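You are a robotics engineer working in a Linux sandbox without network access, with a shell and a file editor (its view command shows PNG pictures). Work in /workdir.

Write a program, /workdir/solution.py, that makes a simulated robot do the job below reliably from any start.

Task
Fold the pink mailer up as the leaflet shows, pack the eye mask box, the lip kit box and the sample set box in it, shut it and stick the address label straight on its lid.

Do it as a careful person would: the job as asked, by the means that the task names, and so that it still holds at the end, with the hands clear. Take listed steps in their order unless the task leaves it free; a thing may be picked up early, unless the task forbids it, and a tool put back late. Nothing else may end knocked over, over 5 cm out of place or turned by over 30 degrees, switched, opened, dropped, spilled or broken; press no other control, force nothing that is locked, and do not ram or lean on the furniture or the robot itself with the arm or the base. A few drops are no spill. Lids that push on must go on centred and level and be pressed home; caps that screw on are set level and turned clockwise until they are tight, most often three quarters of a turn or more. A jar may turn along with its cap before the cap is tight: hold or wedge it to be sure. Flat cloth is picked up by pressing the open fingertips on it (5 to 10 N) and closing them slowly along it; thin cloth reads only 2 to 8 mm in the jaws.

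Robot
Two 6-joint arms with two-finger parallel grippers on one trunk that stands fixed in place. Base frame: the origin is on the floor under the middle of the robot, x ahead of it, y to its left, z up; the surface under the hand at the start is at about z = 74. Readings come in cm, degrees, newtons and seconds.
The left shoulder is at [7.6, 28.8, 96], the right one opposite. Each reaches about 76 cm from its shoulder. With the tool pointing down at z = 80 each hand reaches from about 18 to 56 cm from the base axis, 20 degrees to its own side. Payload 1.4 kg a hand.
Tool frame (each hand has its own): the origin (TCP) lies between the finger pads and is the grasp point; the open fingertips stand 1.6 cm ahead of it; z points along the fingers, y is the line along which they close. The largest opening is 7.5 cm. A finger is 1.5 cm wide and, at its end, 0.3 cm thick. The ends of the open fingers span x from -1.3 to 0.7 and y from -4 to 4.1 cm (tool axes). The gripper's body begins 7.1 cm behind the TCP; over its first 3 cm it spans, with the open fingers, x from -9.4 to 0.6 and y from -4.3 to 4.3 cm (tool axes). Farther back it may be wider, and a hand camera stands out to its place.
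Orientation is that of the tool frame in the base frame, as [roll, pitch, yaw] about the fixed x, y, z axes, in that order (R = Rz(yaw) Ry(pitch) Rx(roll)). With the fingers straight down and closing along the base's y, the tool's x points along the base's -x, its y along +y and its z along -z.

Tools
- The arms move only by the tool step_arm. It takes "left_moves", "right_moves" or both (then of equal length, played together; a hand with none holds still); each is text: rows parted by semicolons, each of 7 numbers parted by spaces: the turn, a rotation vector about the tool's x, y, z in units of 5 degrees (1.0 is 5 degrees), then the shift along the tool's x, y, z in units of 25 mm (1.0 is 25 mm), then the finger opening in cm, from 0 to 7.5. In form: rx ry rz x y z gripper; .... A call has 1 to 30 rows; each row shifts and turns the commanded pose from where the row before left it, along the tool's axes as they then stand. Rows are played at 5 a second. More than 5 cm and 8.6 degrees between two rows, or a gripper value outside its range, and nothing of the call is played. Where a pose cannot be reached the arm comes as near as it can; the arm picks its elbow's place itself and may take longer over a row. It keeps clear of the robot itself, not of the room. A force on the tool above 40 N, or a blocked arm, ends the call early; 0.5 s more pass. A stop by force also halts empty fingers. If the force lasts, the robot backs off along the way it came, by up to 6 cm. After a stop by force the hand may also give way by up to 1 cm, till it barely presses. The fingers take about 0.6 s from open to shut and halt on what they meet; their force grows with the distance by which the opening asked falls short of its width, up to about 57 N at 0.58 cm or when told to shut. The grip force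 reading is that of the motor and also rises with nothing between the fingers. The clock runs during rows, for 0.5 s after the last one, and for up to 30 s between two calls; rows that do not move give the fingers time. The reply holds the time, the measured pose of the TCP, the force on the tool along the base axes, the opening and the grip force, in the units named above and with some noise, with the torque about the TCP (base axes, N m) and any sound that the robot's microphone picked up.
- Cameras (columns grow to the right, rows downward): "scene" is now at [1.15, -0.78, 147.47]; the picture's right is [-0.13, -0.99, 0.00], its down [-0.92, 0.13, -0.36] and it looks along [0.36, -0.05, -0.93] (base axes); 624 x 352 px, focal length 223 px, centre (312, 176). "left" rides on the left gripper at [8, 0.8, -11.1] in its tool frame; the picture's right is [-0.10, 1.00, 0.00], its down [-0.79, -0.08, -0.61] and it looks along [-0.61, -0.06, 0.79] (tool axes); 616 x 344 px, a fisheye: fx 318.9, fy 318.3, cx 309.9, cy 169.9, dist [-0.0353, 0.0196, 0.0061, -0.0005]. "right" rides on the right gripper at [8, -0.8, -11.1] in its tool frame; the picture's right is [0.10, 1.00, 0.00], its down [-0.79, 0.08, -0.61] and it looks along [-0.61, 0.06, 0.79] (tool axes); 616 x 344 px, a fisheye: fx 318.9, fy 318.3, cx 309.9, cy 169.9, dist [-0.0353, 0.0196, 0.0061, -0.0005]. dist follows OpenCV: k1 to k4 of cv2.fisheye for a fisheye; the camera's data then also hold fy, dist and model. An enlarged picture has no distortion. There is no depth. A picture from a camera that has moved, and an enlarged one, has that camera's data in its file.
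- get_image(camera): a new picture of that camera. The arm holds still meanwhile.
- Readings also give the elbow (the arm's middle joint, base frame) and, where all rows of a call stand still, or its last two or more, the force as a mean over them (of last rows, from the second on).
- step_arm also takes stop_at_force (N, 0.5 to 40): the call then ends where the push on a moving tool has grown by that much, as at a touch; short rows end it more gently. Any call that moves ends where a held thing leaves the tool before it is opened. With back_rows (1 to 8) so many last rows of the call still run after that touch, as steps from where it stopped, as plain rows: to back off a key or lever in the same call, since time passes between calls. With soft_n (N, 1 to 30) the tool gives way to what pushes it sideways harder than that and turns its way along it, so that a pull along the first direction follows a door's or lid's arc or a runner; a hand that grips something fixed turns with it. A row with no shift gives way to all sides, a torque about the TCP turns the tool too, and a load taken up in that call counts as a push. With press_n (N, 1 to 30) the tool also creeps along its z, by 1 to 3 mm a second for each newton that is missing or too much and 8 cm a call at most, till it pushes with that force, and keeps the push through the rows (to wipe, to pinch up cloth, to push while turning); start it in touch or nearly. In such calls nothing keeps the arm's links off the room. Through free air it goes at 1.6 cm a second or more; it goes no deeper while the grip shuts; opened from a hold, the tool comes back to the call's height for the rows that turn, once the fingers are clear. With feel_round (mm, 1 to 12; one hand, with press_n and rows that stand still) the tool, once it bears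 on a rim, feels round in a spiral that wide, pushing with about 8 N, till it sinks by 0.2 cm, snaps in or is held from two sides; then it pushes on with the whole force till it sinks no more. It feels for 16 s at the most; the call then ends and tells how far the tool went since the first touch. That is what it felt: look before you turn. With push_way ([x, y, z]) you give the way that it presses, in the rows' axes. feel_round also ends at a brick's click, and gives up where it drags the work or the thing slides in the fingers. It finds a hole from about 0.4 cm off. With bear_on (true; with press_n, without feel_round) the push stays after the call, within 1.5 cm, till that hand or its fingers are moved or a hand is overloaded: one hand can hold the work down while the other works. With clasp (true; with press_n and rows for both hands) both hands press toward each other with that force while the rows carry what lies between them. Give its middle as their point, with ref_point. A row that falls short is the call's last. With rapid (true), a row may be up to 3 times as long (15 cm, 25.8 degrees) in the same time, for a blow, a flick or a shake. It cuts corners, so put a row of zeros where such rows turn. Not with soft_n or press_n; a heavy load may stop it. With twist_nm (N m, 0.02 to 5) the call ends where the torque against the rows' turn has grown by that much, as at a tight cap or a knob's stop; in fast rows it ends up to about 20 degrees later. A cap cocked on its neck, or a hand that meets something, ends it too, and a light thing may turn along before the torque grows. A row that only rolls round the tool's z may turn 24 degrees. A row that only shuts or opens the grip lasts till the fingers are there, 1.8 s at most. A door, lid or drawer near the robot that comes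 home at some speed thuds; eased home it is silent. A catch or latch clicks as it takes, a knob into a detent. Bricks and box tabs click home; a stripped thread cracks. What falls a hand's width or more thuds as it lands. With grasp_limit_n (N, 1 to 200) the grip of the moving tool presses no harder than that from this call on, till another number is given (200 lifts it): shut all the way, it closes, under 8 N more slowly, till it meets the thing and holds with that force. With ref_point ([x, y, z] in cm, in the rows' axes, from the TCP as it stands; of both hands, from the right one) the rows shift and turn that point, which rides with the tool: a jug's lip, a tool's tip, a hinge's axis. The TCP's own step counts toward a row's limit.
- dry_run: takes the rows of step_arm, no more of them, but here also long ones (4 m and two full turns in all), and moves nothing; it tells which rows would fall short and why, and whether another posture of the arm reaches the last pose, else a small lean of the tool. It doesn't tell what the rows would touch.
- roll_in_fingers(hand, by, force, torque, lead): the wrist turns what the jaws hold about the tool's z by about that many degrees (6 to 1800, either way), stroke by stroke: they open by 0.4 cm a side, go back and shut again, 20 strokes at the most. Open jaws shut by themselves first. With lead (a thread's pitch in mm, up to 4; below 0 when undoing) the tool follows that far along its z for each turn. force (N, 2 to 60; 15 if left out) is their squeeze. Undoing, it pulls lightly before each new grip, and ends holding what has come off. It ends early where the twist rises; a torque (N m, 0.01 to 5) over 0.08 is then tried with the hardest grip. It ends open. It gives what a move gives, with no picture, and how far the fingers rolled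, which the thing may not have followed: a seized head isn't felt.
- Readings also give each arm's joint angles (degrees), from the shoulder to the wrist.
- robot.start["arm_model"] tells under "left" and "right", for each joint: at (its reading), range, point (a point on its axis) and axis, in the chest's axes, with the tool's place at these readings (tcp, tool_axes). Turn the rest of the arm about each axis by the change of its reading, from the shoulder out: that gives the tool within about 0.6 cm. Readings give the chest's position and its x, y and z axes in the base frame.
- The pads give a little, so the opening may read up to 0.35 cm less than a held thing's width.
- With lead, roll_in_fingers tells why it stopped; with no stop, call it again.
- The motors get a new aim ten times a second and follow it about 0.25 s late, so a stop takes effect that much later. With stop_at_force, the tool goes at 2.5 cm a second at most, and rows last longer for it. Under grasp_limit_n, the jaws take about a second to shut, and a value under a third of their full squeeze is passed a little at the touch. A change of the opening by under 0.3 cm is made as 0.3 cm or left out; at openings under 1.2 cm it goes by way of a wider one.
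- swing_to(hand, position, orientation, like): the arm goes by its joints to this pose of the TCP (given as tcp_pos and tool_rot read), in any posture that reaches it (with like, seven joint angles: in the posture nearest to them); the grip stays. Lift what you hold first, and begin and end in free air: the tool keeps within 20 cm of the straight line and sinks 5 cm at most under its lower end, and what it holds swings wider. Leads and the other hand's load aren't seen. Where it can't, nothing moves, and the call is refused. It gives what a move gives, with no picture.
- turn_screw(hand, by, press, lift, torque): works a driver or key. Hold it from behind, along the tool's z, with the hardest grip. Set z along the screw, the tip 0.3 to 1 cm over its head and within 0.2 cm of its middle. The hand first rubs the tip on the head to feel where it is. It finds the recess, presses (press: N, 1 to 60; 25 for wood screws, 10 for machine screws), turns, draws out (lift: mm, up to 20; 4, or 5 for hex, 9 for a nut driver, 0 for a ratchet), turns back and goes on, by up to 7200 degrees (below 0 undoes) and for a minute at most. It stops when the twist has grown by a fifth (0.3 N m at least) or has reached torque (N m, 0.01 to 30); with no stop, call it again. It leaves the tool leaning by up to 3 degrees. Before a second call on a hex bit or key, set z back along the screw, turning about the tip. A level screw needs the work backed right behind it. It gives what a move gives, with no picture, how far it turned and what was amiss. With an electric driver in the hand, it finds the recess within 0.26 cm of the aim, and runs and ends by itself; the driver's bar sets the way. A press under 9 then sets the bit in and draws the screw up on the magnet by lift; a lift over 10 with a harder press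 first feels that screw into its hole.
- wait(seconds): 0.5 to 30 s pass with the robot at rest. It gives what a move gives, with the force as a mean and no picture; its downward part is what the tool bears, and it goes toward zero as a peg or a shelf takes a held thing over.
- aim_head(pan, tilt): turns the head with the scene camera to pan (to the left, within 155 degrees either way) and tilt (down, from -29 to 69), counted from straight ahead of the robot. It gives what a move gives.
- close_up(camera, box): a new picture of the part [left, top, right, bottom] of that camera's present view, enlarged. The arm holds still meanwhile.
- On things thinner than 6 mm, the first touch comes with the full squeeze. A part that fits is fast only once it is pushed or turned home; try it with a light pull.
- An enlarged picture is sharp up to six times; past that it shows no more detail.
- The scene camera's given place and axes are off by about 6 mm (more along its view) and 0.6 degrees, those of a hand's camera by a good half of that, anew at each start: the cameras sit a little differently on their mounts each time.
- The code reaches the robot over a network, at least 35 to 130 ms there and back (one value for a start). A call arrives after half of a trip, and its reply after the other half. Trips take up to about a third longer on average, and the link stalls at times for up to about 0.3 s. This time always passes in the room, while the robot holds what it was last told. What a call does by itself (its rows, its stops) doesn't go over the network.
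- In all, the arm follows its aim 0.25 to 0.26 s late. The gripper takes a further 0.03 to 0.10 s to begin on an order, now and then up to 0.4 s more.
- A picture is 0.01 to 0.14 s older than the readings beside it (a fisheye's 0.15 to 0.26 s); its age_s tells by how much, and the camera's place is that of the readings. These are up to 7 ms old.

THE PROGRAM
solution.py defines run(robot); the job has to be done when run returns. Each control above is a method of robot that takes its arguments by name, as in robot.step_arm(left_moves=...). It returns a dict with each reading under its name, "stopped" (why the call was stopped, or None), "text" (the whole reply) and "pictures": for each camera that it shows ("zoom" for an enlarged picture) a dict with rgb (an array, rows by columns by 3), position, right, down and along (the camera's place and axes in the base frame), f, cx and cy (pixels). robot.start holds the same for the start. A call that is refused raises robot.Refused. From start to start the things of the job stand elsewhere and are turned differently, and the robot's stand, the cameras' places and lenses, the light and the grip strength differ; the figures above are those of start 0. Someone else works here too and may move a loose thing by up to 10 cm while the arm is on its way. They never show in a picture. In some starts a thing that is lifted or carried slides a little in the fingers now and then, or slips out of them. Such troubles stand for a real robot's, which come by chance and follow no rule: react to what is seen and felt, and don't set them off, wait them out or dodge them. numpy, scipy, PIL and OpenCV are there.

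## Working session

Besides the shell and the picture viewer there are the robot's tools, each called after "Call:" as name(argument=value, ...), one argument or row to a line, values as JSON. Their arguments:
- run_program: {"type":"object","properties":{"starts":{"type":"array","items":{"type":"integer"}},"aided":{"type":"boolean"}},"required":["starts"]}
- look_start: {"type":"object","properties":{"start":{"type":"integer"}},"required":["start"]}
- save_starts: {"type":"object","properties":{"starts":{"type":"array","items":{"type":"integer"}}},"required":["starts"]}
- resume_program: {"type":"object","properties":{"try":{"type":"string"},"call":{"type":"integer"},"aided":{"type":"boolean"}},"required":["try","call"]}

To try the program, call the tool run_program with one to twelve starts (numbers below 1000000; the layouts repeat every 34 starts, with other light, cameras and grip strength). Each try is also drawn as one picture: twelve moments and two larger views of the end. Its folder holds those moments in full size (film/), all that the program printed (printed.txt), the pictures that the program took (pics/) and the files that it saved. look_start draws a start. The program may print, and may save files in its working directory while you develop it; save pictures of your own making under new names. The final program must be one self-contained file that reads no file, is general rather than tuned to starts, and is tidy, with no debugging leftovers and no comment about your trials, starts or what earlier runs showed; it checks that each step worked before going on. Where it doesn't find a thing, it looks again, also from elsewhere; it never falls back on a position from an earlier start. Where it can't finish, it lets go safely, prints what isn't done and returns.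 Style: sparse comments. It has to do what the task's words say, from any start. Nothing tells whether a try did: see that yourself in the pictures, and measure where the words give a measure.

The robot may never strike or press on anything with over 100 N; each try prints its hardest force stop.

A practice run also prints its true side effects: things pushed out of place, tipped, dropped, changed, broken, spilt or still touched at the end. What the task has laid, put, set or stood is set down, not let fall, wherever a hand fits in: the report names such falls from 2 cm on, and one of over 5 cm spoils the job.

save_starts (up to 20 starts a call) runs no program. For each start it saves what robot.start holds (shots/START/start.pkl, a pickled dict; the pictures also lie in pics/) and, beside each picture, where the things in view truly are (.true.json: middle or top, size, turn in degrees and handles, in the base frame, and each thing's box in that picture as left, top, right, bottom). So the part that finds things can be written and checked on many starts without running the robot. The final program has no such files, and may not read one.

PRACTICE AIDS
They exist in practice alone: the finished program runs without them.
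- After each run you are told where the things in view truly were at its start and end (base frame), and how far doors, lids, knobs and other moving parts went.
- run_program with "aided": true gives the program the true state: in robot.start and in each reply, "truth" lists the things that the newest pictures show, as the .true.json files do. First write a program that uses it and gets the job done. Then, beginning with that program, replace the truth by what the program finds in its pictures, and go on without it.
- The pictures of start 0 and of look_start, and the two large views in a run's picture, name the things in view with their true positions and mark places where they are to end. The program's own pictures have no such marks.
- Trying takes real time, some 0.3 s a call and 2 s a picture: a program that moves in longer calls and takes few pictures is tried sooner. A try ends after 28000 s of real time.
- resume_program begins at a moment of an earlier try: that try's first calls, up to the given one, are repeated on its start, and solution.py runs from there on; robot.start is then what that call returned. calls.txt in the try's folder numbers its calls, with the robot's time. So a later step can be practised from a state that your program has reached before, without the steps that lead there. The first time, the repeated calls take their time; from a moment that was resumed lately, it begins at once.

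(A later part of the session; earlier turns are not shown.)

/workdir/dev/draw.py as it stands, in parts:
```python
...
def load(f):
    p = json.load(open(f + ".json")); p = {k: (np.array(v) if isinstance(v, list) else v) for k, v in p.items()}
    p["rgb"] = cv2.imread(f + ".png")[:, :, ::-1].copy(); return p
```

```bash
cd /workdir; cat src/c_view.py src/d_model.py src/f_job.py dev/lib.py dev/e.py
```

```text
class View:
    """A picture with its camera's corrected pose."""

    def __init__(self, pic, rig, arm=None):
        self.pic, self.rig, self.arm = pic, rig, arm
        self.rgb = cv2.GaussianBlur(pic["rgb"].astype(np.float32), (0, 0), 0.8) + 6
        self.light = np.log(self.rgb[..., 1])
        self.red = np.log(self.rgb[..., 0]) - self.light
        self.blue = np.log(self.rgb[..., 2]) - self.light
        self.size = V(*self.rgb.shape[1::-1])
        self.given = V(*pic["position"]), np.array([pic["right"], pic["down"], pic["along"]], float)
        if arm:
            self.q, self.opening = arm.q, arm.opening
            self.mount = (self.given[0] - arm.read_p) @ arm.read_R, self.given[1] @ arm.read_R
        self.place()

    def pose(self, error):
        if not self.arm:
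            eye, axes = self.given
            return eye + error[:3] @ axes, turn(error[3:]).T @ axes
        p, R = self.arm.true_pose(self.q, error)
        return p + R @ (self.mount[0] + error[12:15]), self.mount[1] @ turn(error[15:]).T @ R.T

    def place(self, error=None, slip=np.zeros(6)):
        """Set the camera's pose from the calibration and a small slip of this one picture."""
        if error is None:
            error = self.arm.error if self.arm else self.rig.head_error
        eye, axes = self.pose(error)
        self.eye, self.axes = eye + slip[:3], axes @ turn(slip[3:]).T

    def pose_jacobian(self, error):
        eye, axes = self.pose(error)
        moved = [self.pose(error + 0.1 * e) for e in np.eye(len(error))]
        return np.array([np.r_[p - eye, rotvec(a.T @ axes)] for p, a in moved]).T / 0.1

    def px(self, points):
        d, pic = (np.asarray(points, float) - self.eye) @ self.axes.T, self.pic
        if pic.get("model") == "fisheye":
            r = np.hypot(d[..., 0], d[..., 1]) + 1e-9
            t = np.arctan2(r, d[..., 2])
            scale = t * np.polyval(np.r_[pic["dist"][::-1], 1], t * t) / r
        else:
            scale = 1 / np.maximum(d[..., 2], 1e-3)
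        return d[..., :2] * scale[..., None] * (pic["f"], pic.get("fy", pic["f"])) + (pic["cx"] - 0.5, pic["cy"] - 0.5)

    def rays(self, px):
        pic = self.pic
        d = (np.asarray(px, float) + 0.5 - (pic["cx"], pic["cy"])) / (pic["f"], pic.get("fy", pic["f"]))
        depth = np.ones(d.shape[:-1])
        if pic.get("model") == "fisheye":
            r = t = np.linalg.norm(d, axis=-1) + 1e-9
            for _ in range(6):
                t = r / np.polyval(np.r_[pic["dist"][::-1], 1], t * t)
            depth = r / np.tan(t)
        return np.concatenate([d, depth[..., None]], -1) @ self.axes

    def on_level(self, px, z):
        rays = self.rays(px)
        return self.eye + rays * ((z - self.eye[2]) / np.minimum(rays[..., 2:], -1e-6))

    def sees(self, points, border=3):
        px = self.px(points)
        ahead = (points - self.eye) @ self.axes[2] > 2
        return ahead & (px > border).all(-1) & (px < self.size - 1 - border).all(-1)

    def sample(self, image, px):
        px = px.astype(np.float32)
        return cv2.remap(image, px[..., 0], px[..., 1], cv2.INTER_LINEAR, borderMode=cv2.BORDER_REPLICATE)

    def gradient(self, points, normal):
        """How the picture's coordinate along each normal grows as the point moves."""
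        return np.stack([((self.px(points + 0.01 * e) - self.px(points - 0.01 * e)) * normal).sum(-1) / 0.02
                         for e in np.eye(3)], -1)


# The blank in flat coordinates: u along the floor, v towards the lid, z up from the table.
CARD = 0.3
WALL = 6.3


def _panels():
    ear = [(8.98, 6.25), (14.1, 6.25), (14.42, 6.6), (14.42, 10.4), (12.0, 11.72), (8.98, 11.98)]
    wing = [(8.18, 12.4), (9.3, 12.7), (10.4, 13.35), (11.5, 14.35), (12.5, 15.7), (13.5, 17.3),
            (13.5, 21.25), (8.18, 23.0)]
    tuck = [(7.72, 23.64), (7.72, 27.3), (7.55, 28.1), (7.1, 28.75), (6.5, 29.17), (5.7, 29.32)]

    def flip(outline, a, b=1):
        return [(a * u, b * v) for u, v in outline]

    def both(outline):
        return outline + flip(outline, -1)[::-1]

    # name: parent, point on the crease, its axis, outline
    out = {"floor": (None, (0, 0), (1, 0), both([(9.33, -5.9), (9.33, 5.9)])),
           "front": ("floor", (0, -5.9), (-1, 0),
                     both([(9.0, -5.9), (9.0, -12.12), (1.05, -12.12), (0.85, -11.5), (0.35, -11.1)])),
           "back": ("floor", (0, 5.9), (1, 0), both([(9.0, 5.9), (9.0, 12.19)])),
           "lid": ("back", (0, 12.19), (1, 0), both([(8.18, 12.19), (8.18, 23.64)])),
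           "tuck": ("lid", (0, 23.64), (1, 0), both(tuck))}
    for side, k in (("R", 1), ("L", -1)):
        for name, parent, u, outline in (
                ("outer", "floor", 9.33, [(9.33, -6.0), (15.63, -6.0), (15.63, 6.0), (9.33, 6.0)]),
                ("top", "outer" + side, 15.63, [(15.63, -5.6), (16.31, -5.6), (16.31, 5.6), (15.63, 5.6)]),
                ("inner", "top" + side, 16.31, [(16.31, -5.6), (22.42, -5.3), (22.42, 5.3), (16.31, 5.6)]),
                ("earF", "front", 8.98, flip(ear, 1, -1)), ("earB", "back", 8.98, ear), ("wing", "lid", 8.18, wing)):
            out[name + side] = (parent, (u * k, 0), (0, -k), flip(outline, k))
    return out


PANELS = _panels()
NAMES = list(PANELS)


def _carries():
    """carries[i, j]: the crease of panel i moves panel j."""
    out = np.eye(len(NAMES), dtype=bool)
    for j, name in enumerate(NAMES[1:], 1):
        out[:, j] |= out[:, NAMES.index(PANELS[name][0])]
    return out


def _layout():
    ids = np.full((1000, 1000), -1, np.int8)
    for i, name in enumerate(NAMES):
        mask = np.zeros(ids.shape, np.uint8)
        cv2.fillPoly(mask, [np.round((np.array(PANELS[name][3]) + (25, 15)) * 320).astype(np.int32)], 1, shift=4)
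        ids[mask > 0] = i
    return ids


CARRIES = _carries()
LAYOUT = _layout()


def panel_at(uv):
    cell = np.clip(np.round((uv + (25, 15)) * 20), 0, 999).astype(int)
    return LAYOUT[cell[..., 1], cell[..., 0]]


def _edge_samples(step=0.6):
    """Rows of: panel, u, v, outward direction, the panel across the crease or -1."""
    rows = []
    for i, name in enumerate(NAMES):
        outline = np.array(PANELS[name][3])
        for a, b in zip(outline, np.roll(outline, -1, 0)):
            count = max(1, int(np.linalg.norm(b - a) / step))
            normal = unit([(b - a)[1], (a - b)[0]])
            for t in (np.arange(count) + 0.5) / count:
                p = a + (b - a) * t
                out = normal if panel_at(p - 0.15 * normal) == i else -normal
                other = int(panel_at(p + 0.12 * out))
                joined = other >= 0 and (PANELS[NAMES[other]][0] == name or PANELS[name][0] == NAMES[other])
                rows.append((i, *p, *out, other if joined else -1))
    return np.array(rows)


EDGES = _edge_samples()


class Mailer:
    """Pose of the mailer's floor and the angles of its creases."""

    def __init__(self, R, t, angles=None):
        self.R, self.t = R, np.array(t, float)
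        self.angles = {**dict.fromkeys(NAMES[1:], 0.0), **(angles or {})}
        frames = {"floor": (self.R, self.t)}
        self.pivots, self.axes = np.zeros((2, len(NAMES), 3))
        for i, name in enumerate(NAMES[1:], 1):
            parent, point, axis, _ = PANELS[name]
            pivot, Q = V(*point, CARD / 2), turn(V(*axis, 0) * self.angles[name])
            R, t = frames[parent]
            frames[name] = R @ Q, t + R @ (pivot - Q @ pivot)
            self.pivots[i], self.axes[i] = R @ pivot + t, R @ V(*axis, 0)
        self.Rs, self.ts = (np.array(part) for part in zip(*frames.values()))

    @classmethod
    def lying(cls, x, y, yaw, angles=None):
        return cls(rz(yaw), V(x, y, TABLE), angles)

    def __call__(self, u, v, z=0.0):
        return self.t + self.R @ V(u, v, z)

    def __getitem__(self, crease):
        return self.angles[crease]

    def local(self, points):
        return (np.asarray(points) - self.t) @ self.R

    @property
    def yaw(self):
        return bearing(self.R[:, 0])

    def bent(self, **angles):
        return Mailer(self.R, self.t, {**self.angles, **angles})

    def on(self, panel, u, v, z=CARD / 2):
        i = NAMES.index(panel)
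        return self.Rs[i] @ V(u, v, z) + self.ts[i]

    def first_hit(self, eye, points, skip=None):
        """Along the rays from the eye through the points: the nearest panel and its range (1 at the point)."""
        start = np.einsum("kji,kj->ki", self.Rs, eye - self.ts)
        way = (points - eye) @ self.Rs
        reach = (CARD / 2 - start[:, None, 2]) / np.where(np.abs(way[..., 2]) < 1e-6, 1e-6, way[..., 2])
        hit = panel_at(start[:, None, :2] + reach[..., None] * way[..., :2]) == np.arange(len(NAMES))[:, None]
        if skip is not None:
            hit[skip, np.arange(len(points))] = False
        reach = np.where(hit & (reach > 0), reach, np.inf)
        best = reach.min(0)
        return np.where(np.isfinite(best), reach.argmin(0), -1), best


class Job:
    def __init__(self, robot):
        self.rig = Rig(robot)
        self.left, self.right = self.rig.left, self.rig.right
        self.m = None

    def park_pose(self, arm):
        return at(V(27, 33 * arm.side, 97), ori(0), 7.5)

    def park(self, *arms):
        self.rig.move({arm: [self.park_pose(arm)] for arm in arms})

    def survey(self):
        """Find the blank and calibrate both arms and all cameras against it."""
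        rig = self.rig
        self.park(self.left, self.right)
        rig.call("aim_head", pan=0, tilt=62)
        whole = rig.scene_view()
        m, score = find_blank(whole)
        if score < 0.6:
            raise Failed("the flat mailer was not found")
        m = fit_mailer([whole], m).mailer
        views = [whole, rig.scene_view(m(0, 7), 42)]
        priors = {None: (np.zeros(6), np.diag(rig.HEAD_SPREAD ** -2.0))}
        for arm in (self.right, self.left):
            own = []
            for heading, tilt, roll, height in ((15, 10, 0, 15), (75, 12, 0, 10), (45, 30, 55, 9)):
                R = ori(-arm.side * heading, tilt, -arm.side * roll)
                sight = R @ unit(V(-7.4, 0, 12.7))
                spots = sorted((m(u, v) for u, v in ((0, 0), (0, 6), (0, 12), (0, 18), (10, 0), (-10, 0))),
                               key=lambda p: np.linalg.norm(p[:2] - (45, 0)))
                poses = [at(p + sight * height / sight[2], R, 7.5) for p in spots]
                pose = next((p for p in poses if (p.p - 18 * R[:, 2])[0] > 21 and arm.reaches([p])), None)
                if pose:
                    rig.go(arm, pose, pose)
                    own.append(rig.hand_view(arm))
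            self.park(arm)
            priors[arm] = calibrate_camera(arm, own)
            views += own
        fit = fit_mailer(views, m, priors=priors)
        if fit.share < 0.4:
            raise Failed("the cameras do not agree on the mailer's place")
        self.m = fit.mailer

def scoop_way(E,d,r,R,f,top,g=3.0):
    """E: point of the edge on the table, d inward"""
    H=E+r*d+0.15*Z
    def arc(a,rr=r,force=2.5,grip=g):
        c,s=cs(a); out=-c*d+s*Z
        return at(H+rr*out,R,grip,f,-force*out)
    return H,arc
def scoop_tool(d,tilt,f,lean=0):
    c,s=cs(tilt); n=d*c+Z*s
    return turn(n*lean)@tool(d*s-Z*c,-f*n)
def carried(pose,Q,centre,shift=np.zeros(3)):
    return pose._replace(p=centre+shift+Q@(pose.p-centre),R=Q@pose.R)
def refit(job,m,free,tag="",uvz=(0,3,4),half=34,shift=1.0,spin=3.0):
    job.m=m; v=see(job,tag,uvz,half); fit=fit_mailer([v],m,shift,spin,free); job.m=fit.mailer
    print("   FIT",fit.mailer.t[:2],round(fit.mailer.yaw,1),{k:(round(fit.mailer[k]),float(round(fit.spread[k],1))) for k in free},round(fit.share,2),fit.count)
    cv2.imwrite(f"fit{NCALL[0]:03d}.png",draw(v,fit.mailer)); return fit.mailer
def ear_pose(m,ear,r,lean,grip,finger=0,h=3.0,sense=1):
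    """fingers in the ear's plane, tips r from its crease"""
    k=1 if ear[-1]=="R" else -1; w=1 if ear[3]=="B" else -1
    i=NAMES.index(ear); R=m.Rs[i]; c,s=cs(lean)
    return at(m.on(ear,k*(8.98+r),w*(5.9+h)),tool(R@V(-k*c,-w*s,0),sense*R[:,2]),grip,finger)
def run(robot):
    job=restore(robot,"/workdir/runs/024_start4/carried.pkl"); NCALL[0]=44; rig=job.rig; m=job.m
    L,Rt=job.left,job.right
    m=job.m=Mailer.lying(35.65,3.25,-134.7,dict(back=17,earBR=25))
    U,W=m.R[:,0],m.R[:,1]
    def ep(a,r,g,th=17,f=0): return ear_pose(m.bent(earBR=a,back=th),"earBR",r,28,g,f,h=2.6)
    A=ep(38,2.2,3); pre=A._replace(p=A.p-6*A.R[:,2])
    rig.go(Rt,pre._replace(p=pre.p+5*Z),pre,A,speed=2.5); peek(job,Rt)
    rig.go(Rt,ep(42,2.2,1.5),ep(50,2.2,0),ep(50,2.2,0),ep(50,2.2,0)); tell(job,Rt,"shut")
    m=job.m=Mailer.lying(38.5,-3,-128,m.angles)
    rig.go(Rt,*[ep(50,2.2,0,th) for th in range(20,81,10)]); tell(job,Rt,"up"); see(job)
    A=ep(30,2.2,0,39); B=A._replace(grip=3)
    rig.go(Rt,ep(45,2.2,0,60),A,B,B,B._replace(p=B.p-5*B.R[:,2]+1*Z)); job.park(Rt)
    m=refit(job,m.bent(back=37,earBR=25),dict(back=8,earBR=10)); save(job,"raised")
    U,W=m.R[:,0],m.R[:,1]
    RH=ori(bearing(W),14); P=m(-19.2,0,0.3); gh=5
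    def stick(th,out=0,push=np.zeros(3)):
        c,s=cs(th); r=np.interp(th,(30,60,120,165),(23.4,21.5,21,14))+out; dz=np.interp(th,(30,60,90),(3,1,0))
        return at(m(2,5.9+r*c+np.interp(th,(30,90),(1.2,0.5)),0.15+r*s-dz),ori(bearing(-U),np.interp(th,(30,90,140,170),(30,30,12,5)),90),0,push=push)
    a0=int(m["back"]); S=stick(a0,2)
    rig.move({L:[at(P+10*Z,RH,gh),at(P+1*Z,RH,gh)],Rt:[S._replace(p=S.p+8*Z),S]})
    rig.go(L,at(P,RH,gh),at(P,RH,gh,push=-16*Z),speed=0.7); see(job)
    for a1 in (70,110,140,160,172):
        rig.go(Rt,*[stick(a) for a in np.linspace(a0,a1,5)],speed=2.5); a0=a1; tell(job,Rt,a1); see(job)
    rig.go(Rt,stick(177),stick(177,push=-4*Z),speed=1); tell(job,Rt,"press"); see(job)
    rig.go(Rt,*[stick(a) for a in range(170,69,-10)]); S=Rt.goal; rig.go(Rt,S._replace(p=S.p+12*U+3*W))
    rig.move({L:[at(P+1*Z,RH,gh),at(P+12*Z,RH,gh),job.park_pose(L)],Rt:[job.park_pose(Rt)]})
    refit(job,m.bent(back=88,earBR=10),dict(back=12,earBR=10,lid=5,wingR=5)); save(job,"back")
```

```bash
cd /workdir; cat src/e_fit.py dev/dbg.py dev/dry.py dev/env.py dev/last.sh dev/mk.sh; ls runs | tail -8; ls start0/pics
```

```text
Matches = namedtuple("Matches", "panel points normal offset scale tried")


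def edge_matches(view, m, reach):
    """The model's visible edges and how far from them (px) the picture shows them, within reach (cm)."""
    k = EDGES[:, 0].astype(int)
    Rs, ts = m.Rs[k], m.ts[k]
    facing = np.sign(((view.eye - ts) * Rs[:, :, 2]).sum(1))
    points = np.einsum("nij,nj->ni", Rs, np.c_[EDGES[:, 1:3], CARD / 2 * (1 + facing)]) + ts
    outward = np.einsum("nij,nj->ni", Rs[:, :, :2], EDGES[:, 3:5])
    sight = points - view.eye
    dist = np.linalg.norm(sight, axis=1)
    across = np.cross(sight, np.cross(outward, Rs[:, :, 2]))
    across *= (np.sign((across * outward).sum(1)) / (np.linalg.norm(across, axis=1) + 1e-9))[:, None]
    ok = view.sees(points) & (np.abs((Rs[:, :, 2] * sight).sum(1)) > 0.12 * dist)
    ok &= m.first_hit(view.eye, points - 0.15 * outward, k)[1] > 1 - 0.25 / dist
    ok &= np.maximum(*[m.first_hit(view.eye, points + s * across, k)[0] for s in (0.35, 0.7)]) < 0
    if not ok.any():
        return None
    k, points, across, dist = k[ok], points[ok], across[ok], dist[ok]
    px = view.px(points)
    along = view.px(points + 0.1 * np.cross(outward, Rs[:, :, 2])[ok]) - px
    normal = along[:, ::-1] * (1, -1) / (np.linalg.norm(along, axis=1)[:, None] + 1e-9)
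    normal *= np.sign((normal * (view.px(points + 0.1 * across) - px)).sum(1))[:, None]
    scale = view.pic["f"] / dist
    span = np.clip(reach * scale, 2.5, 45)[:, None]
    steps = np.arange(-int(span.max()) - 6, int(span.max()) + 7)
    line = px[:, None] + steps[None, :, None] * normal[:, None]
    red, light = view.sample(view.red, line), view.sample(view.light, line)
    inside = (line > 0).all(2) & (line < view.size - 1).all(2)
    s = steps[4:-4]
    slope = red[:, 3:-5] - red[:, 5:-3]
    good = (red[:, :-8] - red[:, 8:] > 0.14) & (np.abs(light[:, :-8] - light[:, 8:]) < 0.45)
    good &= (np.abs(s) <= span) & inside[:, :-8] & inside[:, 8:]
    score = np.where(good, slope * np.exp(-0.5 * (s / span) ** 2), 0)
    row, j = np.arange(len(k)), np.clip(score.argmax(1), 1, len(s) - 2)
    a, b, c = slope[row, j - 1], slope[row, j], slope[row, j + 1]
    found = (score[row, j] > 0.03) & (b >= a) & (b >= c)
    offset = s[j] + np.clip(0.5 * (a - c) / np.minimum(a - 2 * b + c, -1e-6), -0.5, 0.5)
    return Matches(k[found], points[found], normal[found], offset[found], scale[found], len(k))


def fingertip(view, k):
    """Where a hand's camera shows the end of an open finger against the pink card, or None."""
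    p, R = view.arm.true_pose(view.q)
    x, y = np.round(view.px(p + R @ V(0.6, k * 3.9, 1.62))).astype(int) - 28
    patch = cv2.resize(view.rgb[y:y + 56, x:x + 56, 0], None, fx=4, fy=4, interpolation=cv2.INTER_CUBIC)
    finger, ground = np.percentile(patch[-24:], 15), np.median(patch[:40])
    if np.percentile(view.red[y:y + 20, x + 8:x + 48], 5) < 0.15:
        return None
    count, labels, stats, _ = cv2.connectedComponentsWithStats((patch < (finger + ground) / 2).astype(np.uint8))
    if count < 2 or ground < 1.7 * finger:
        return None
    rows, columns = np.nonzero(labels == 1 + stats[1:, cv2.CC_STAT_AREA].argmax())
    top = rows.min()
    end = columns[rows < top + 12]
    around = patch[max(0, top - 40):max(1, top - 12), max(0, end.min() - 24):end.max() + 24]
    if top < 30 or rows.max() < len(patch) - 1 or np.ptp(end) > 48 or around.min() < 0.8 * ground:
        return None
    return V(x, y) + (V(end.mean(), top) - 1.5) / 4


def calibrate_camera(arm, views):
    """Fit the hand camera's mount to the fingertips: the arm's errors and their information matrix."""
    info = np.diag(arm.SPREAD ** -2.0)
    seen = {k: [px for px in (fingertip(view, k) for view in views) if px is not None] for k in (-1, 1)}
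    seen = {k: np.median(px, 0) for k, px in seen.items() if px}
    if not seen:
        return arm.error, info

    def misses(error):
        views[0].place(error)
        p, R = arm.true_pose(views[0].q, error)
        return np.concatenate([views[0].px(p + R @ V(0.6, k * 3.9, 1.62)) - px for k, px in seen.items()])

    miss = misses(arm.error)
    J = np.stack([misses(arm.error + 0.1 * e) - miss for e in np.eye(len(info))], 1) / 0.1
    info = info + J.T @ J
    return arm.error - np.linalg.solve(info, J.T @ miss), info


Fit = namedtuple("Fit", "mailer share count spread")


def fit_mailer(views, start, shift=1.5, spin=4.0, free=None, priors=None, reaches=(2.5, 1.8, 1.2, 0.8, 0.5, 0.35)):
    """Fit the mailer's pose and its free creases {name: spread} to the views.

    With priors {arm or None: (mean, information)}, the calibration of those cameras is fitted too.
    """
    free, priors = free or {}, priors or {}
    creases = [NAMES.index(name) for name in free]
    slips = [V(.1, .1, .1, .2, .2, .2) if view.arm else V(.03, .03, .03, .02, .02, .02) for view in views]
    spread = np.r_[shift, shift, 0.03, 0.1, 0.1, spin, list(free.values()), np.concatenate(slips)]
    own, first, blocks = 6 + len(free), len(spread), {}
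    for key, (mean, _) in priors.items():
        blocks[key], first = slice(first, first + len(mean)), first + len(mean)
    info, x = np.zeros((first, first)), np.zeros(first)
    info[:len(spread), :len(spread)] = np.diag(spread ** -2.0)
    for key, block in blocks.items():
        info[block, block] = priors[key][1]
    camera = [view.pose_jacobian(priors[view.arm][0]) if view.arm in priors else None for view in views]

    def state():
        for i, view in enumerate(views):
            error = priors[view.arm][0] + x[blocks[view.arm]] if view.arm in priors else None
            view.place(error, x[own + 6 * i:own + 6 * i + 6])
        angles = {name: start[name] + change for name, change in zip(free, x[6:])}
        return Mailer(turn(x[3:6]) @ start.R, start.t + x[:3], {**start.angles, **angles})

    for reach in reaches:
        m, rows, offsets, scales, tried = state(), [], [], [], 0
        for i, view in enumerate(views):
            e = edge_matches(view, m, reach)
            if not e or not len(e.panel):
                continue
            g = view.gradient(e.points, e.normal)
            J = np.zeros((len(g), len(x)))
            J[:, :6] = np.c_[g, np.radians(np.cross(e.points - m.t, g))]
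            for j, c in enumerate(creases):
                J[:, 6 + j] = np.radians(np.cross(e.points - m.pivots[c], g) @ m.axes[c]) * CARRIES[c, e.panel]
            J[:, own + 6 * i:own + 6 * i + 6] = moved = -np.c_[g, np.radians(np.cross(e.points - view.eye, g))]
            if camera[i] is not None:
                J[:, blocks[view.arm]] = moved @ camera[i]
            rows.append(J)
            offsets.append(e.offset)
            scales.append(e.scale)
            tried += e.tried
        if not rows:
            return Fit(start, 0.0, 0, dict(free))
        J, offset, scale = np.vstack(rows), np.concatenate(offsets), np.concatenate(scales)
        step = np.zeros(len(x))
        for _ in range(6):
            weight = 1 / (1 + ((offset - J @ step) / np.maximum(0.35 * reach * scale, 1.2)) ** 2) ** 2
            weight /= 1.5 ** 2 + (0.12 * scale) ** 2
            H = J.T @ (J * weight[:, None]) + info
            step = np.linalg.solve(H, J.T @ (weight * offset) - info @ x)
        x += step
    m = state()
    for key, block in blocks.items():
        if key:
            key.error = priors[key][0] + x[block]
        else:
            views[0].rig.head_error = priors[key][0] + x[block]
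    close = int((np.abs(offset - J @ step) < np.maximum(1.5, 0.15 * scale)).sum())
    return Fit(m, close / tried, close, dict(zip(free, np.sqrt(np.diag(np.linalg.inv(H)))[6:])))


class Plan:
    """The view warped onto a level plane, as seen from straight above."""

    def __init__(self, view, z, x_range, y_range, step):
        xs, ys = np.arange(*x_range, step), np.arange(*y_range, step)
        self.origin, self.step = V(xs[0], ys[0]), step
        self.points = np.stack([*np.meshgrid(xs, ys), np.full((len(ys), len(xs)), z)], -1)
        self.seen = view.sees(self.points, 1)
        px = view.px(self.points)
        self.red, self.blue, self.light = (view.sample(image, px) for image in (view.red, view.blue, view.light))

    def xy(self, cell):
        return self.origin + self.step * np.asarray(cell, float)


def table_colour(view):
    plan = Plan(view, TABLE, (25, 60), (-45, 30), 1.0)
    grey = plan.seen & (np.abs(plan.red) < 0.2) & (np.abs(plan.blue) < 0.25) & (plan.light > 4.2)
    return [np.median(image[grey]) for image in (plan.red, plan.blue, plan.light)]


def find_blank(view):
    """Coarse pose of the flat blank and the share of it that shows pink."""
    plan = Plan(view, TABLE + CARD, (-10, 100), (-65, 70), 0.5)
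    red, blue, light = table_colour(view)
    pink = plan.seen & (plan.red - red > 0.2) & (plan.red - red < 0.9) & (plan.blue - blue > -0.08)
    bare = plan.seen & ~pink & (plan.light > light - 0.5)
    evidence = pink.astype(np.float32) - bare
    grid = np.stack(np.meshgrid(*[np.arange(-31, 31.1, 0.5)] * 2), -1)
    best = (-np.inf,)
    for yaw in range(-180, 180, 3):
        shape = (panel_at(grid @ rz(yaw)[:2, :2]) >= 0).astype(np.float32)
        _, score, _, cell = cv2.minMaxLoc(cv2.matchTemplate(evidence, shape, cv2.TM_CCORR))
        best = max(best, (score / shape.sum(), *(plan.xy(cell) + 31), yaw))
    return Mailer.lying(*best[1:]), best[0]


import pickle, json, time
np.set_printoptions(suppress=True,linewidth=200,precision=2)
TRUE={"front wall":"front","back wall":"back","lid":"lid","tuck flap":"tuck"}
for s_,k_ in (("left","L"),("right","R")):
    for a_,b_ in (("outer wall","outer"),("wall top","top"),("inner wall","inner"),("front ear","earF"),("back ear","earB"),("lid wing","wing")): TRUE[s_+" "+a_]=b_+k_
def things(r):
    t=r.get("truth") or []
    return t.get("things",[]) if isinstance(t,dict) else t
def truth(r):
    out={}
    for t in things(r):
        if "now" in t and t["name"][12:] in TRUE: out[TRUE[t["name"][12:]]]=t["now"]
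        if t["name"]=="pink mailer": out["M"]=(t["centre"],t["yaw"],t["tilt"])
    return out
def draw(view,m,color=(0,255,0),im=None):
    if im is None: im=np.ascontiguousarray(view.pic["rgb"][:,:,::-1]).copy()
    for i,n in enumerate(NAMES):
        poly=np.array(PANELS[n][3]); pts=np.concatenate([np.linspace(a,b,8) for a,b in zip(poly,np.roll(poly,-1,0))])
        P=np.c_[pts,np.full(len(pts),0.15)]@m.Rs[i].T+m.ts[i]
        if ((P-view.eye)@view.axes[2]).min()<0.5: continue
        cv2.polylines(im,[np.round(view.px(P)*8).astype(np.int32)],True,color,1,cv2.LINE_AA,3)
    return im
def sheet(ims,cols,name,size=(624,352)):
    ims=[cv2.resize(i,size,interpolation=cv2.INTER_AREA) for i in ims]; ims+=[ims[0]*0]*(-len(ims)%cols)
    cv2.imwrite(name,np.vstack([np.hstack(ims[i:i+cols]) for i in range(0,len(ims),cols)]))
class Fake:
    def __init__(s,start): s.start=start
def save(job,name):
    r=job.rig
    pickle.dump(dict(head=r.head_error,scene={k:v for k,v in r.scene.items()},m=(job.m.R,job.m.t,job.m.angles),
        arms={h:{k:v for k,v in a.__dict__.items()} for h,a in r.arms.items()},
        extra={k:v for k,v in job.__dict__.items() if k not in('rig','left','right','m')}),open(name+".pkl","wb"))
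    print("SAVED",name,"after call",NCALL[0],"t",r.reply.get("time_s"))
def restore(robot,path):
    d=pickle.load(open(path,"rb")); job=Job.__new__(Job); r=job.rig=Rig.__new__(Rig)
    r.robot=robot; r.head_error=d["head"]; r.scene=d["scene"]; r.reply=robot.start; r.arms={}
    for h,s in d["arms"].items():
        a=r.arms[h]=Arm.__new__(Arm); a.push=np.zeros(3); a.__dict__.update(s); setattr(r,h,a); setattr(job,h,a)
    job.m=Mailer(*d["m"]); job.__dict__.update(d["extra"]); return job
NCALL=[0]
_call=Rig.call
STD=("time_s","left_","right_","left joints","right joints","chest","head pan")
def _logged(self,name,**a):
    r=_call(self,name,**a); NCALL[0]+=1
    for l in r["text"].split("\n"):
        if l and not l.startswith(STD) and name!="get_image" and name!="close_up": print("   NOTE",NCALL[0],l[:300])
    return r
Rig.call=_logged
def tell(job,arm,tag="",finger=0):
    g=arm.goal; off=TIP+finger*g.grip/2*Y
    print(f"{tag} [{NCALL[0]}] {arm.name} tip",job.m.local(arm.tip(finger)),"goal",job.m.local(g.p+g.R@off),"F",arm.force@job.m.R,"dq",arm.q-arm.aim,"open",arm.opening)
def see(job,tag="",uvz=(0,5,3),half=32):
    v=job.rig.scene_view(job.m(*uvz),half); t=truth(job.rig.reply)
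    print("SEE",NCALL[0],tag,{k:x for k,x in t.items() if k=="M" or abs(x)>0.8}); return v
def peek(job,arm,tag=""):
    v=job.rig.hand_view(arm); t=truth(job.rig.reply)
    print("PEEK",NCALL[0],tag,{k:x for k,x in t.items() if k=="M" or abs(x)>0.8}); return v

def closeup(job,arm,finger,tag=""):
    p,R,g,_=arm.pose; c=V(310,140)+V(finger*g/2*21.7,0)
    job.rig.call("close_up",camera=arm.name,box=[int(c[0]-80),int(c[1]-45),int(c[0]+80),int(c[1]+45)]); t=truth(job.rig.reply)
    print("CLOSE",NCALL[0],tag,{k:x for k,x in t.items() if k=="M" or abs(x)>0.8})
def micro(job,arm,finger,tag="",half=28):
    p,R,g,_=arm.pose; c=V(310,150)+V(finger*g/2*21.7,0)
    job.rig.call("close_up",camera=arm.name,box=[int(c[0]-half),int(c[1]-half),int(c[0]+half),int(c[1]+half)]); t=truth(job.rig.reply)
    print("MICRO",NCALL[0],tag,{k:x for k,x in t.items() if k=="M" or abs(x)>0.3})
# offline dry run of solution.py's run() with a kinematic fake robot (no pictures)
import sys,pickle,re
src=open('/workdir/solution.py').read(); exec(src)
class Dry:
    def __init__(s): s.start=pickle.load(open('/workdir/shots/4/start.pkl','rb'))
def _call(self,name,**a):
    NCALL[0]+=1
    for arm in self.arms.values(): arm.q=arm.aim.copy(); arm.opening=arm.grip; arm.read_p,arm.read_R=arm.forward(arm.q)[:2]
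    self.reply=dict(stopped=None,text="",time_s=0); return self.reply
Rig.call=_call
_plan=Arm.plan
def plan(self,way,speed,spin):
    out=_plan(self,way,speed,spin)
    q=np.array([o[0] for o in out]); mg=np.minimum(q-self.limits[:,0],self.limits[:,1]-q).min(0)
    xs=[]
    for qq in q:
        p,R=self.forward(qq)[:2]; P=p+np.array([[8.5,0,-12],[-9.4,4.3,-8],[-9.4,-4.3,-8],[.6,4.3,-8],[.6,-4.3,-8],[-4.4,0,-24]])@R.T; xs.append([(P[:,0]-[2,0,0,0,0,4]).min(),(P[:,2]-[2,0,0,0,0,4]).min()-74])
    xs=np.min(xs,0)
    if mg.min()<4 or xs[0]<17 or xs[1]<1.0: print("  WARN call",NCALL[0]+1,self.name,"joint margin",mg.round(),"min x,z",xs.round(1))
    return out
Arm.plan=plan
see=peek=closeup=micro=lambda *a,**k:NCALL.__setitem__(0,NCALL[0]+1)
tell=save=lambda *a,**k:None
def refit(job,m,*a,**k): NCALL[0]+=1; job.m=m; return m
run(Dry()); print("dry ok",NCALL[0])
import glob
for f in sorted(glob.glob('/workdir/src/[a-y]_*.py')): exec(open(f).read())
exec(open('/workdir/dev/dbg.py').read())
def fresh(s=21): return Job(Fake(pickle.load(open(f'/workdir/shots/{s}/start.pkl','rb'))))
#!/bin/bash
# usage: last.sh cols scale from [to]  -> montage of newest run's pictures from index
cd /workdir; r=${RUN:-$(ls -d runs/* | tail -1)}; f=$(ls $r/pics/*.png | grep -v /000_ | sed -n "${3:-1},${4:-\$}p"); python dev/mont.py m1.png $1 $2 $f; echo $r $(echo $f | wc -w)
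#!/bin/bash
cd /workdir; cat src/[a-y]_*.py dev/dbg.py dev/lib.py "$@" > solution.py; python -c "import ast;ast.parse(open('/workdir/solution.py').read())"
020_start21
021_start4
022_start4
023_start4
024_start4
025_start4
026_start4
027_start4
000_left.json
000_left.png
000_right.json
000_right.png
000_scene.json
000_scene.png
```

View /workdir/start0/pics/000_scene.png

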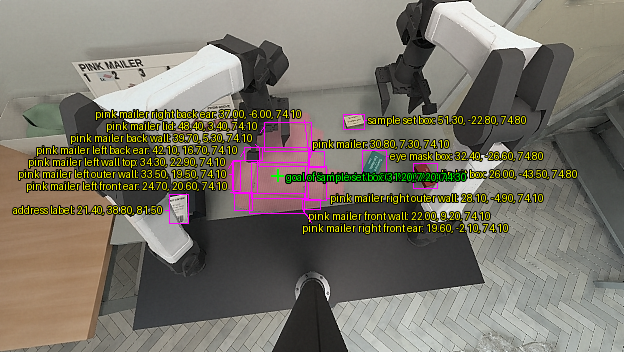

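```bash
cd /workdir; ls runs/027_start4; tail -30 runs/027_start4/printed.txt; ls runs/027_start4/film | head -20
```

```text
back.pkl
calls.txt
film
film.png
fit052.png
fit071.png
pics
printed.txt
raised.pkl
solution.py
PEEK 46  {'M': ([36.4, 3.8, 74.2], -135.0, 0), 'earBR': 24.7, 'back': 17.8}
shut [47] right tip [10.39  7.81  2.78] goal [10.4   7.89  2.51] F [ 0.92  0.21 -0.1 ] dq [-0.12 -0.47  0.59 -0.75 -0.54  0.17] open 0.2
up [48] right tip [10.14  4.34  3.27] goal [10.4   4.69  2.99] F [ 0.95 -0.4   3.2 ] dq [ 0.1  -0.61  0.44 -0.59 -1.    0.8 ] open 0.2
SEE 49  {'M': ([39.2, -2.1, 74.2], -128.0, 0), 'earBR': 49.7, 'back': 77.6, 'lid': -1.5}
SEE 52  {'M': ([39.4, -2.2, 74.1], -128.0, 0), 'earBR': 24.9, 'lid': -1.4}
   FIT [38.49 -2.68] -127.9 {'back': (30, 0.6), 'earBR': (23, 1.8)} 0.77 180
SAVED raised after call 52 t None
SEE 55  {'M': ([39.4, -2.2, 74.2], -128.0, 0), 'lid': -1.4}
70 [56] right tip [ 2.21 14.4  19.63] goal [ 2.01 13.95 19.59] F [-1.73  3.85 -0.5 ] dq [-0.54 -0.17  0.2  -0.41  0.12 -0.32] open 0.0
SEE 57  {'M': ([39.4, -2.2, 74.2], -128.0, 0), 'tuck': 1.3, 'lid': 6.0}
110 [58] right tip [ 1.93 -0.21 20.33] goal [ 2.01 -0.81 19.95] F [-1.69  1.85  0.5 ] dq [-0.58 -0.75  0.32 -0.78  0.47  0.29] open 0.0
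SEE 59  {'M': ([39.4, -2.2, 74.3], -128.0, 1), 'tuck': 2.0, 'outerL': 0.9, 'lid': 9.4}
140 [60] right tip [ 1.92 -7.28 12.05] goal [ 2.02 -7.3  11.63] F [2.1  0.88 0.3 ] dq [-0.14 -0.69  0.13 -0.1  -0.27  0.09] open 0.0
SEE 61  {'M': ([39.3, -2.2, 74.3], -128.0, 1), 'tuck': 1.9, 'lid': 10.2, 'earBL': -1.4, 'earFL': 1.4}
160 [62] right tip [ 1.7  -7.61  5.86] goal [ 2.02 -7.48  5.19] F [ 1.52 -0.97  2.7 ] dq [-0.17 -1.03  0.23 -0.34 -0.91  0.16] open 0.0
SEE 63  {'M': ([39.3, -2.2, 74.2], -128.0, 0), 'lid': 35.6, 'tuck': 1.4, 'earBL': -2.7, 'earFL': 1.4}
172 [64] right tip [ 1.66 -7.73  2.86] goal [ 2.02 -7.46  2.09] F [ 0.97 -0.76  3.3 ] dq [-0.04 -1.18  0.21 -0.13 -1.05  0.2 ] open 0.0
SEE 65  {'M': ([39.3, -2.2, 74.2], -128.0, 0), 'lid': 52.6, 'tuck': 1.4, 'earBL': -4.7}
press [66] right tip [ 1.7  -7.67  1.7 ] goal [ 2.02 -7.58  0.87] F [-0.3 -0.1  8.5] dq [-0.01 -1.29  0.11  0.18 -0.42  0.13] open 0.0
SEE 67  {'M': ([39.3, -2.2, 74.2], -128.0, 0), 'lid': 57.2, 'tuck': -10.1, 'earBL': -7.4}
SEE 71  {'M': ([39.3, -2.2, 74.2], -128.0, 0), 'innerR': 1.3, 'earBR': 3.6, 'topR': 1.3, 'tuck': -1.1, 'lid': 28.5, 'earFL': 1.4}
   FIT [38.46 -2.69] -128.1 {'back': (86, 1.5), 'earBR': (-1, 2.4), 'lid': (22, 1.9), 'wingR': (-3, 1.5)} 0.77 170
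SAVED back after call 71 t None
00_65s.png
01_70s.png
02_70s.png
03_77s.png
04_83s.png
05_90s.png
06_90s.png
07_96s.png
08_103s.png
09_109s.png
10_109s.png
11_109s.png
```

```bash
cd /workdir; sed -n '/^def run/,$p' runs/024_start4/solution.py; cat runs/024_start4/printed.txt | head -30; python - <<'E'
import json
for s in range(34):
    t=json.load(open(f'/workdir/shots/{s}/pics/000_scene.true.json')) if True else 0
    th=t if isinstance(t,list) else t.get('things')
    d={x['name']:x for x in th}
    f=lambda n:(lambda x:"(%3.0f,%3.0f,%4.0f)"%(*(x.get('centre') or x.get('top'))[:2],x.get('yaw',0)))(d[n]) if n in d else "     --       "
    print(s,*[f(n) for n in("pink mailer","eye mask box","lip kit box","sample set box","address label")])
E
```

```text
def run(robot):
    job=restore(robot,"/workdir/runs/021_start4/cal.pkl"); NCALL[0]=18; rig=job.rig; m=job.m
    L,Rt=job.left,job.right; U,W=m.R[:,0],m.R[:,1]
    RH=ori(-50,18); P=m(-5,5,0.3)
    d=-U; f=-1; tilt=8; R=scoop_tool(d,tilt,f); E=m(14.42,8.6); g=4
    H,arc=scoop_way(E,d,5.44,R,f,55,g)
    rig.move({L:[at(P+8*Z,RH,7.5),at(P+1*Z,RH,7.5)],Rt:[at(E-1.5*d+8*Z,R,g,f),at(E-1.5*d+1.5*Z,R,g,f)]})
    rig.go(L,at(P,RH,7.5),at(P,RH,7.5,push=-18*Z),speed=0.7)
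    rig.go(Rt,at(E-1.0*d+0.1*Z,R,g,f),at(E-1.0*d+0.1*Z,R,g,f,-1.5*Z),at(E+0.1*Z,R,g,f,-1*Z),at(E+0.1*Z,R,g,f,-1*Z+6*d),speed=0.7)
    a0=0
    for a1 in (30,45,60):
        rig.go(Rt,*[arc(a,force=6) for a in range(a0+5,a1+1,5)]); a0=a1; tell(job,Rt,a1,f); micro(job,Rt,f,half=40)
    rig.go(Rt,arc(45,5.44,0),arc(30,7.5,0)); micro(job,Rt,f,"released",half=60)
    tilt=40; g=3; R=scoop_tool(d,tilt,f); H,arc=scoop_way(E,d,5.44,R,f,55)
    rig.go(Rt,arc(4,7,0),arc(4,5,0),arc(10,4,0),arc(30,2.5,0),arc(50,2.2,0),speed=1); tell(job,Rt,"in",f); peek(job,Rt)
    G=at(H+2.2*(-cs(50)[0]*d+cs(50)[1]*Z),R,0)
    rig.go(Rt,arc(50,2.2,0,2),arc(50,2.2,0,1),G,G,G); tell(job,Rt,"shut"); peek(job,Rt)
    rig.go(L,at(P+1*Z,RH,7.5),at(P+8*Z,RH,7.5),job.park_pose(L)); save(job,"pinched")
    for a1 in (25,50):
        rig.go(Rt,carried(G,turn(U*(a1-12.5)),m(0,5.9,0.15)),carried(G,turn(U*a1),m(0,5.9,0.15))); tell(job,Rt,a1); see(job)
    G=carried(G,turn(U*22),m(0,5.9,0.15)); rig.go(Rt,G)
    rig.go(Rt,*[carried(G,rz(-44*k),m.t,k*V(1.4,8,0)) for k in np.linspace(0.1,1,10)]); see(job)
    G=Rt.goal; rig.go(Rt,G._replace(grip=3),G._replace(grip=3),G._replace(grip=3,p=G.p-6*G.R[:,2])); job.park(Rt); see(job); save(job,"carried")
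30 [22] right tip [13.94  8.54  1.81] goal [13.7   8.58  2.86] F [ 3.8   0.08 -1.  ] dq [ 0.04  1.18  0.51 -1.43  0.54 -0.4 ] open 4.06
MICRO 23  {'M': ([36.6, -5.0, 74.1], -91.0, 0), 'earBR': 15.9}
45 [24] right tip [13.44  8.55  2.95] goal [12.84  8.58  3.99] F [2.86 1.86 0.4 ] dq [-0.01  1.34  0.17 -0.78  1.57 -0.4 ] open 4.06
MICRO 25  {'M': ([36.6, -5.0, 74.1], -91.0, 0), 'earBR': 29.2}
60 [26] right tip [12.96  8.54  3.66] goal [11.72  8.58  4.85] F [ 4.42 -0.71  0.7 ] dq [-0.31  1.48  0.34 -0.57  2.69 -0.86] open 4.06
MICRO 27  {'M': ([36.6, -5.0, 74.1], -91.0, 0), 'earBR': 39.0}
MICRO 29 released {'M': ([36.6, -5.0, 74.1], -91.0, 0), 'earBR': 14.4}
in [30] right tip [10.92  8.47  1.25] goal [10.4   8.58  1.82] F [ 1.23  3.23 -1.9 ] dq [-0.41  0.78 -0.25  0.4   0.63 -0.86] open 3.04
PEEK 31  {'M': ([36.6, -5.0, 74.1], -91.0, 0), 'earBR': 39.7}
shut [32] right tip [10.37  8.51  1.72] goal [10.4   8.58  1.83] F [-1.09 -0.42  0.5 ] dq [ 0.12  0.06  0.08 -0.07  0.18 -0.03] open 0.2
PEEK 33  {'M': ([36.7, -5.0, 74.1], -91.0, 0), 'earBR': 49.8}
SAVED pinched after call 34 t 53.0
25 [35] right tip [10.19  7.24  2.9 ] goal [10.4   7.62  2.81] F [ 1.66  2.04 -0.1 ] dq [-0.06  0.16 -0.34  1.27 -0.97  0.76] open 0.2
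SEE 36  {'M': ([36.5, -4.9, 74.2], -92.0, 1), 'earBR': 48.5, 'back': 22.2, 'front': 1.1}
50 [37] right tip [10.26  6.18  3.24] goal [10.4   6.34  3.29] F [0.58 0.81 3.5 ] dq [-0.31  0.54 -0.18 -0.15 -1.23  0.74] open 0.2
SEE 38  {'M': ([36.7, -4.8, 74.2], -93.0, 0), 'earBR': 47.4, 'back': 48.6, 'front': 1.0}
SEE 41  {'M': ([36.9, 3.0, 74.2], -133.0, 0), 'earBR': 50.4, 'back': 21.6}
   NOTE 42 right hand out of reach, approached as far as the arm can: row 4 (row 4: the arm would meet the robot's body; short by 2.1 cm and 0.0 degrees)
SEE 44  {'M': ([36.4, 3.8, 74.2], -135.0, 0), 'earBR': 24.7}
SAVED carried after call 44 t None
0 ( 31,  7,-103) ( 32,-27, 145) ( 26,-44,-168) ( 51,-23, -83) ( 21, 39, -83)
1 ( 44, 12, -94) ( 36,-21,  -5) ( 53,-34, 164) ( 54,-12,-136) ( 38, 45,-112)
2 ( 38, -0, -75) ( 32,-23,-128) ( 46,-30, -76) ( 67,-17, 161) ( 47, 41, -82)
3 ( 42,  3, 124) ( 24,-31,   8) ( 45,-27,-180) ( 55,-25, -53) ( 30, 32, -87)
4 ( 37, -5, -91) ( 46,-43, -52) ( 29,-38, -45) ( 51,-26,  76) ( 39, 32,-111)
5 ( 33, -2,-109) ( 24,-36,  22) ( 36,-30,-155) ( 53,-34, -57) ( 31, 36,-103)
6 ( 24,  6, -94) ( 40,-33,-136) ( 24,-39,-130) ( 33,-16,  48) ( 30, 43,-116)
7 ( 31, 11, -86) ( 52, -9, -11) ( 30,-30,  -5) ( 46,-24, -78) ( 40, 49, -55)
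8 ( 47, -5,  -7) ( 31,-37,-133) ( 45,-32, 125) ( 35,-22, 162) ( 37, 44, -91)
9 ( 44,  5, -77) ( 36,-18,  75) ( 49,-35,  86) ( 58,-30, 117) ( 44, 50, -95)
10 ( 34, 20, -98) ( 31,-13, 109) ( 32,-26, -60) ( 55, -2,  85) ( 35, 56, -57)
11 ( 32,  9,-102) ( 34,-26, 163) ( 39,-15,-117) ( 58,-20, -55) ( 25, 46,-114)
12 ( 39,  6,-127) ( 32,-35, -57) ( 46,-26, 126) ( 32,-23, -89) ( 24, 45, -78)
13 ( 41,  2, -96) ( 38,-35,  92) ( 47,-30,  76) ( 56,-31, -32) ( 40, 36, -91)
14 ( 36,  6,-109) ( 32,-29, -92) ( 56,-36,-119) ( 47,-22,  94) ( 45, 47, -76)
15 ( 36,  5, -76) ( 37,-26, -53) ( 51,-26, 109) ( 56,-16,  99) ( 33, 38, -75)
16 ( 38,  2,-108) ( 42,-28,   6) ( 44,-39,-135) ( 62,-21,-142) ( 33, 37,-114)
17 ( 41,  7, -66) ( 37,-19,  92) ( 62,-13, -64) ( 59,-24,  10) ( 40, 46, -56)
18 ( 34, -5, -96) ( 49,-32, 175) ( 36,-50, 131) ( 28,-38, 145) ( 29, 32, -53)
19 ( 42, 10, -98) ( 54,-14,  94) ( 43,-39, 141) ( 35,-23,-170) ( 39, 47, -83)
20 ( 41, 10,-104) ( 49,-20, -33) ( 38,-43,-147) ( 54,-29, 179) ( 47, 39, -87)
21 ( 40, -8, -91) ( 45,-43, -47) ( 52,-28, -44) ( 63,-27, -10) ( 47, 31, -76)
22 ( 36,  2,-107) ( 26,-28, -86) ( 37,-47, 174) ( 37,-34,  27) ( 41, 33, -60)
23 ( 40,  3, -83) ( 34,-31,-110) ( 35,-45,-157) ( 50,-29,  48) ( 30, 33, -54)
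24 ( 34,  9,-120) ( 35,-24, 118) ( 30,-38,  23) ( 54,-21,  42) ( 34, 50, -67)
25 ( 38, 12,-115) ( 31,-30, -85) ( 62,-12,-166) ( 42,-24,-168) ( 32, 46,-105)
26 ( 40, -3,-104) ( 54,-32, 105) ( 42,-44, -42) ( 27,-35, -44) ( 35, 40, -58)
27 ( 38, 16, -99) ( 49, -7,-161) ( 32,-20,-113) ( 62,-26, 149) ( 37, 50,-101)
28 ( 37, -3,-146) ( 25,-34, 165) ( 43,-38, -53) ( 35,-34, -89) ( 27, 40,-120)
29 ( 28, 22,-104) ( 25,-15, -15) ( 52,-25,  41) ( 41,-12, -42) ( 28, 56,-119)
30 ( 40,  3,-101) ( 63,-18,  13) ( 62,-38,  35) ( 52,-30, -93) ( 49, 36, -64)
31 ( 32, -7, -84) ( 27,-36, -41) ( 55,-41,-113) ( 59,-26,  40) ( 28, 41, -98)
32 ( 38,-10,   4) ( 30,-41,   5) ( 49,-30, -54) ( 35,-30, 167) ( 32, 38, -90)
33 ( 36, 11,-106) ( 60,-13, -96) ( 27,-39,-107) ( 32,-27, 175) ( 29, 40, -58)
```

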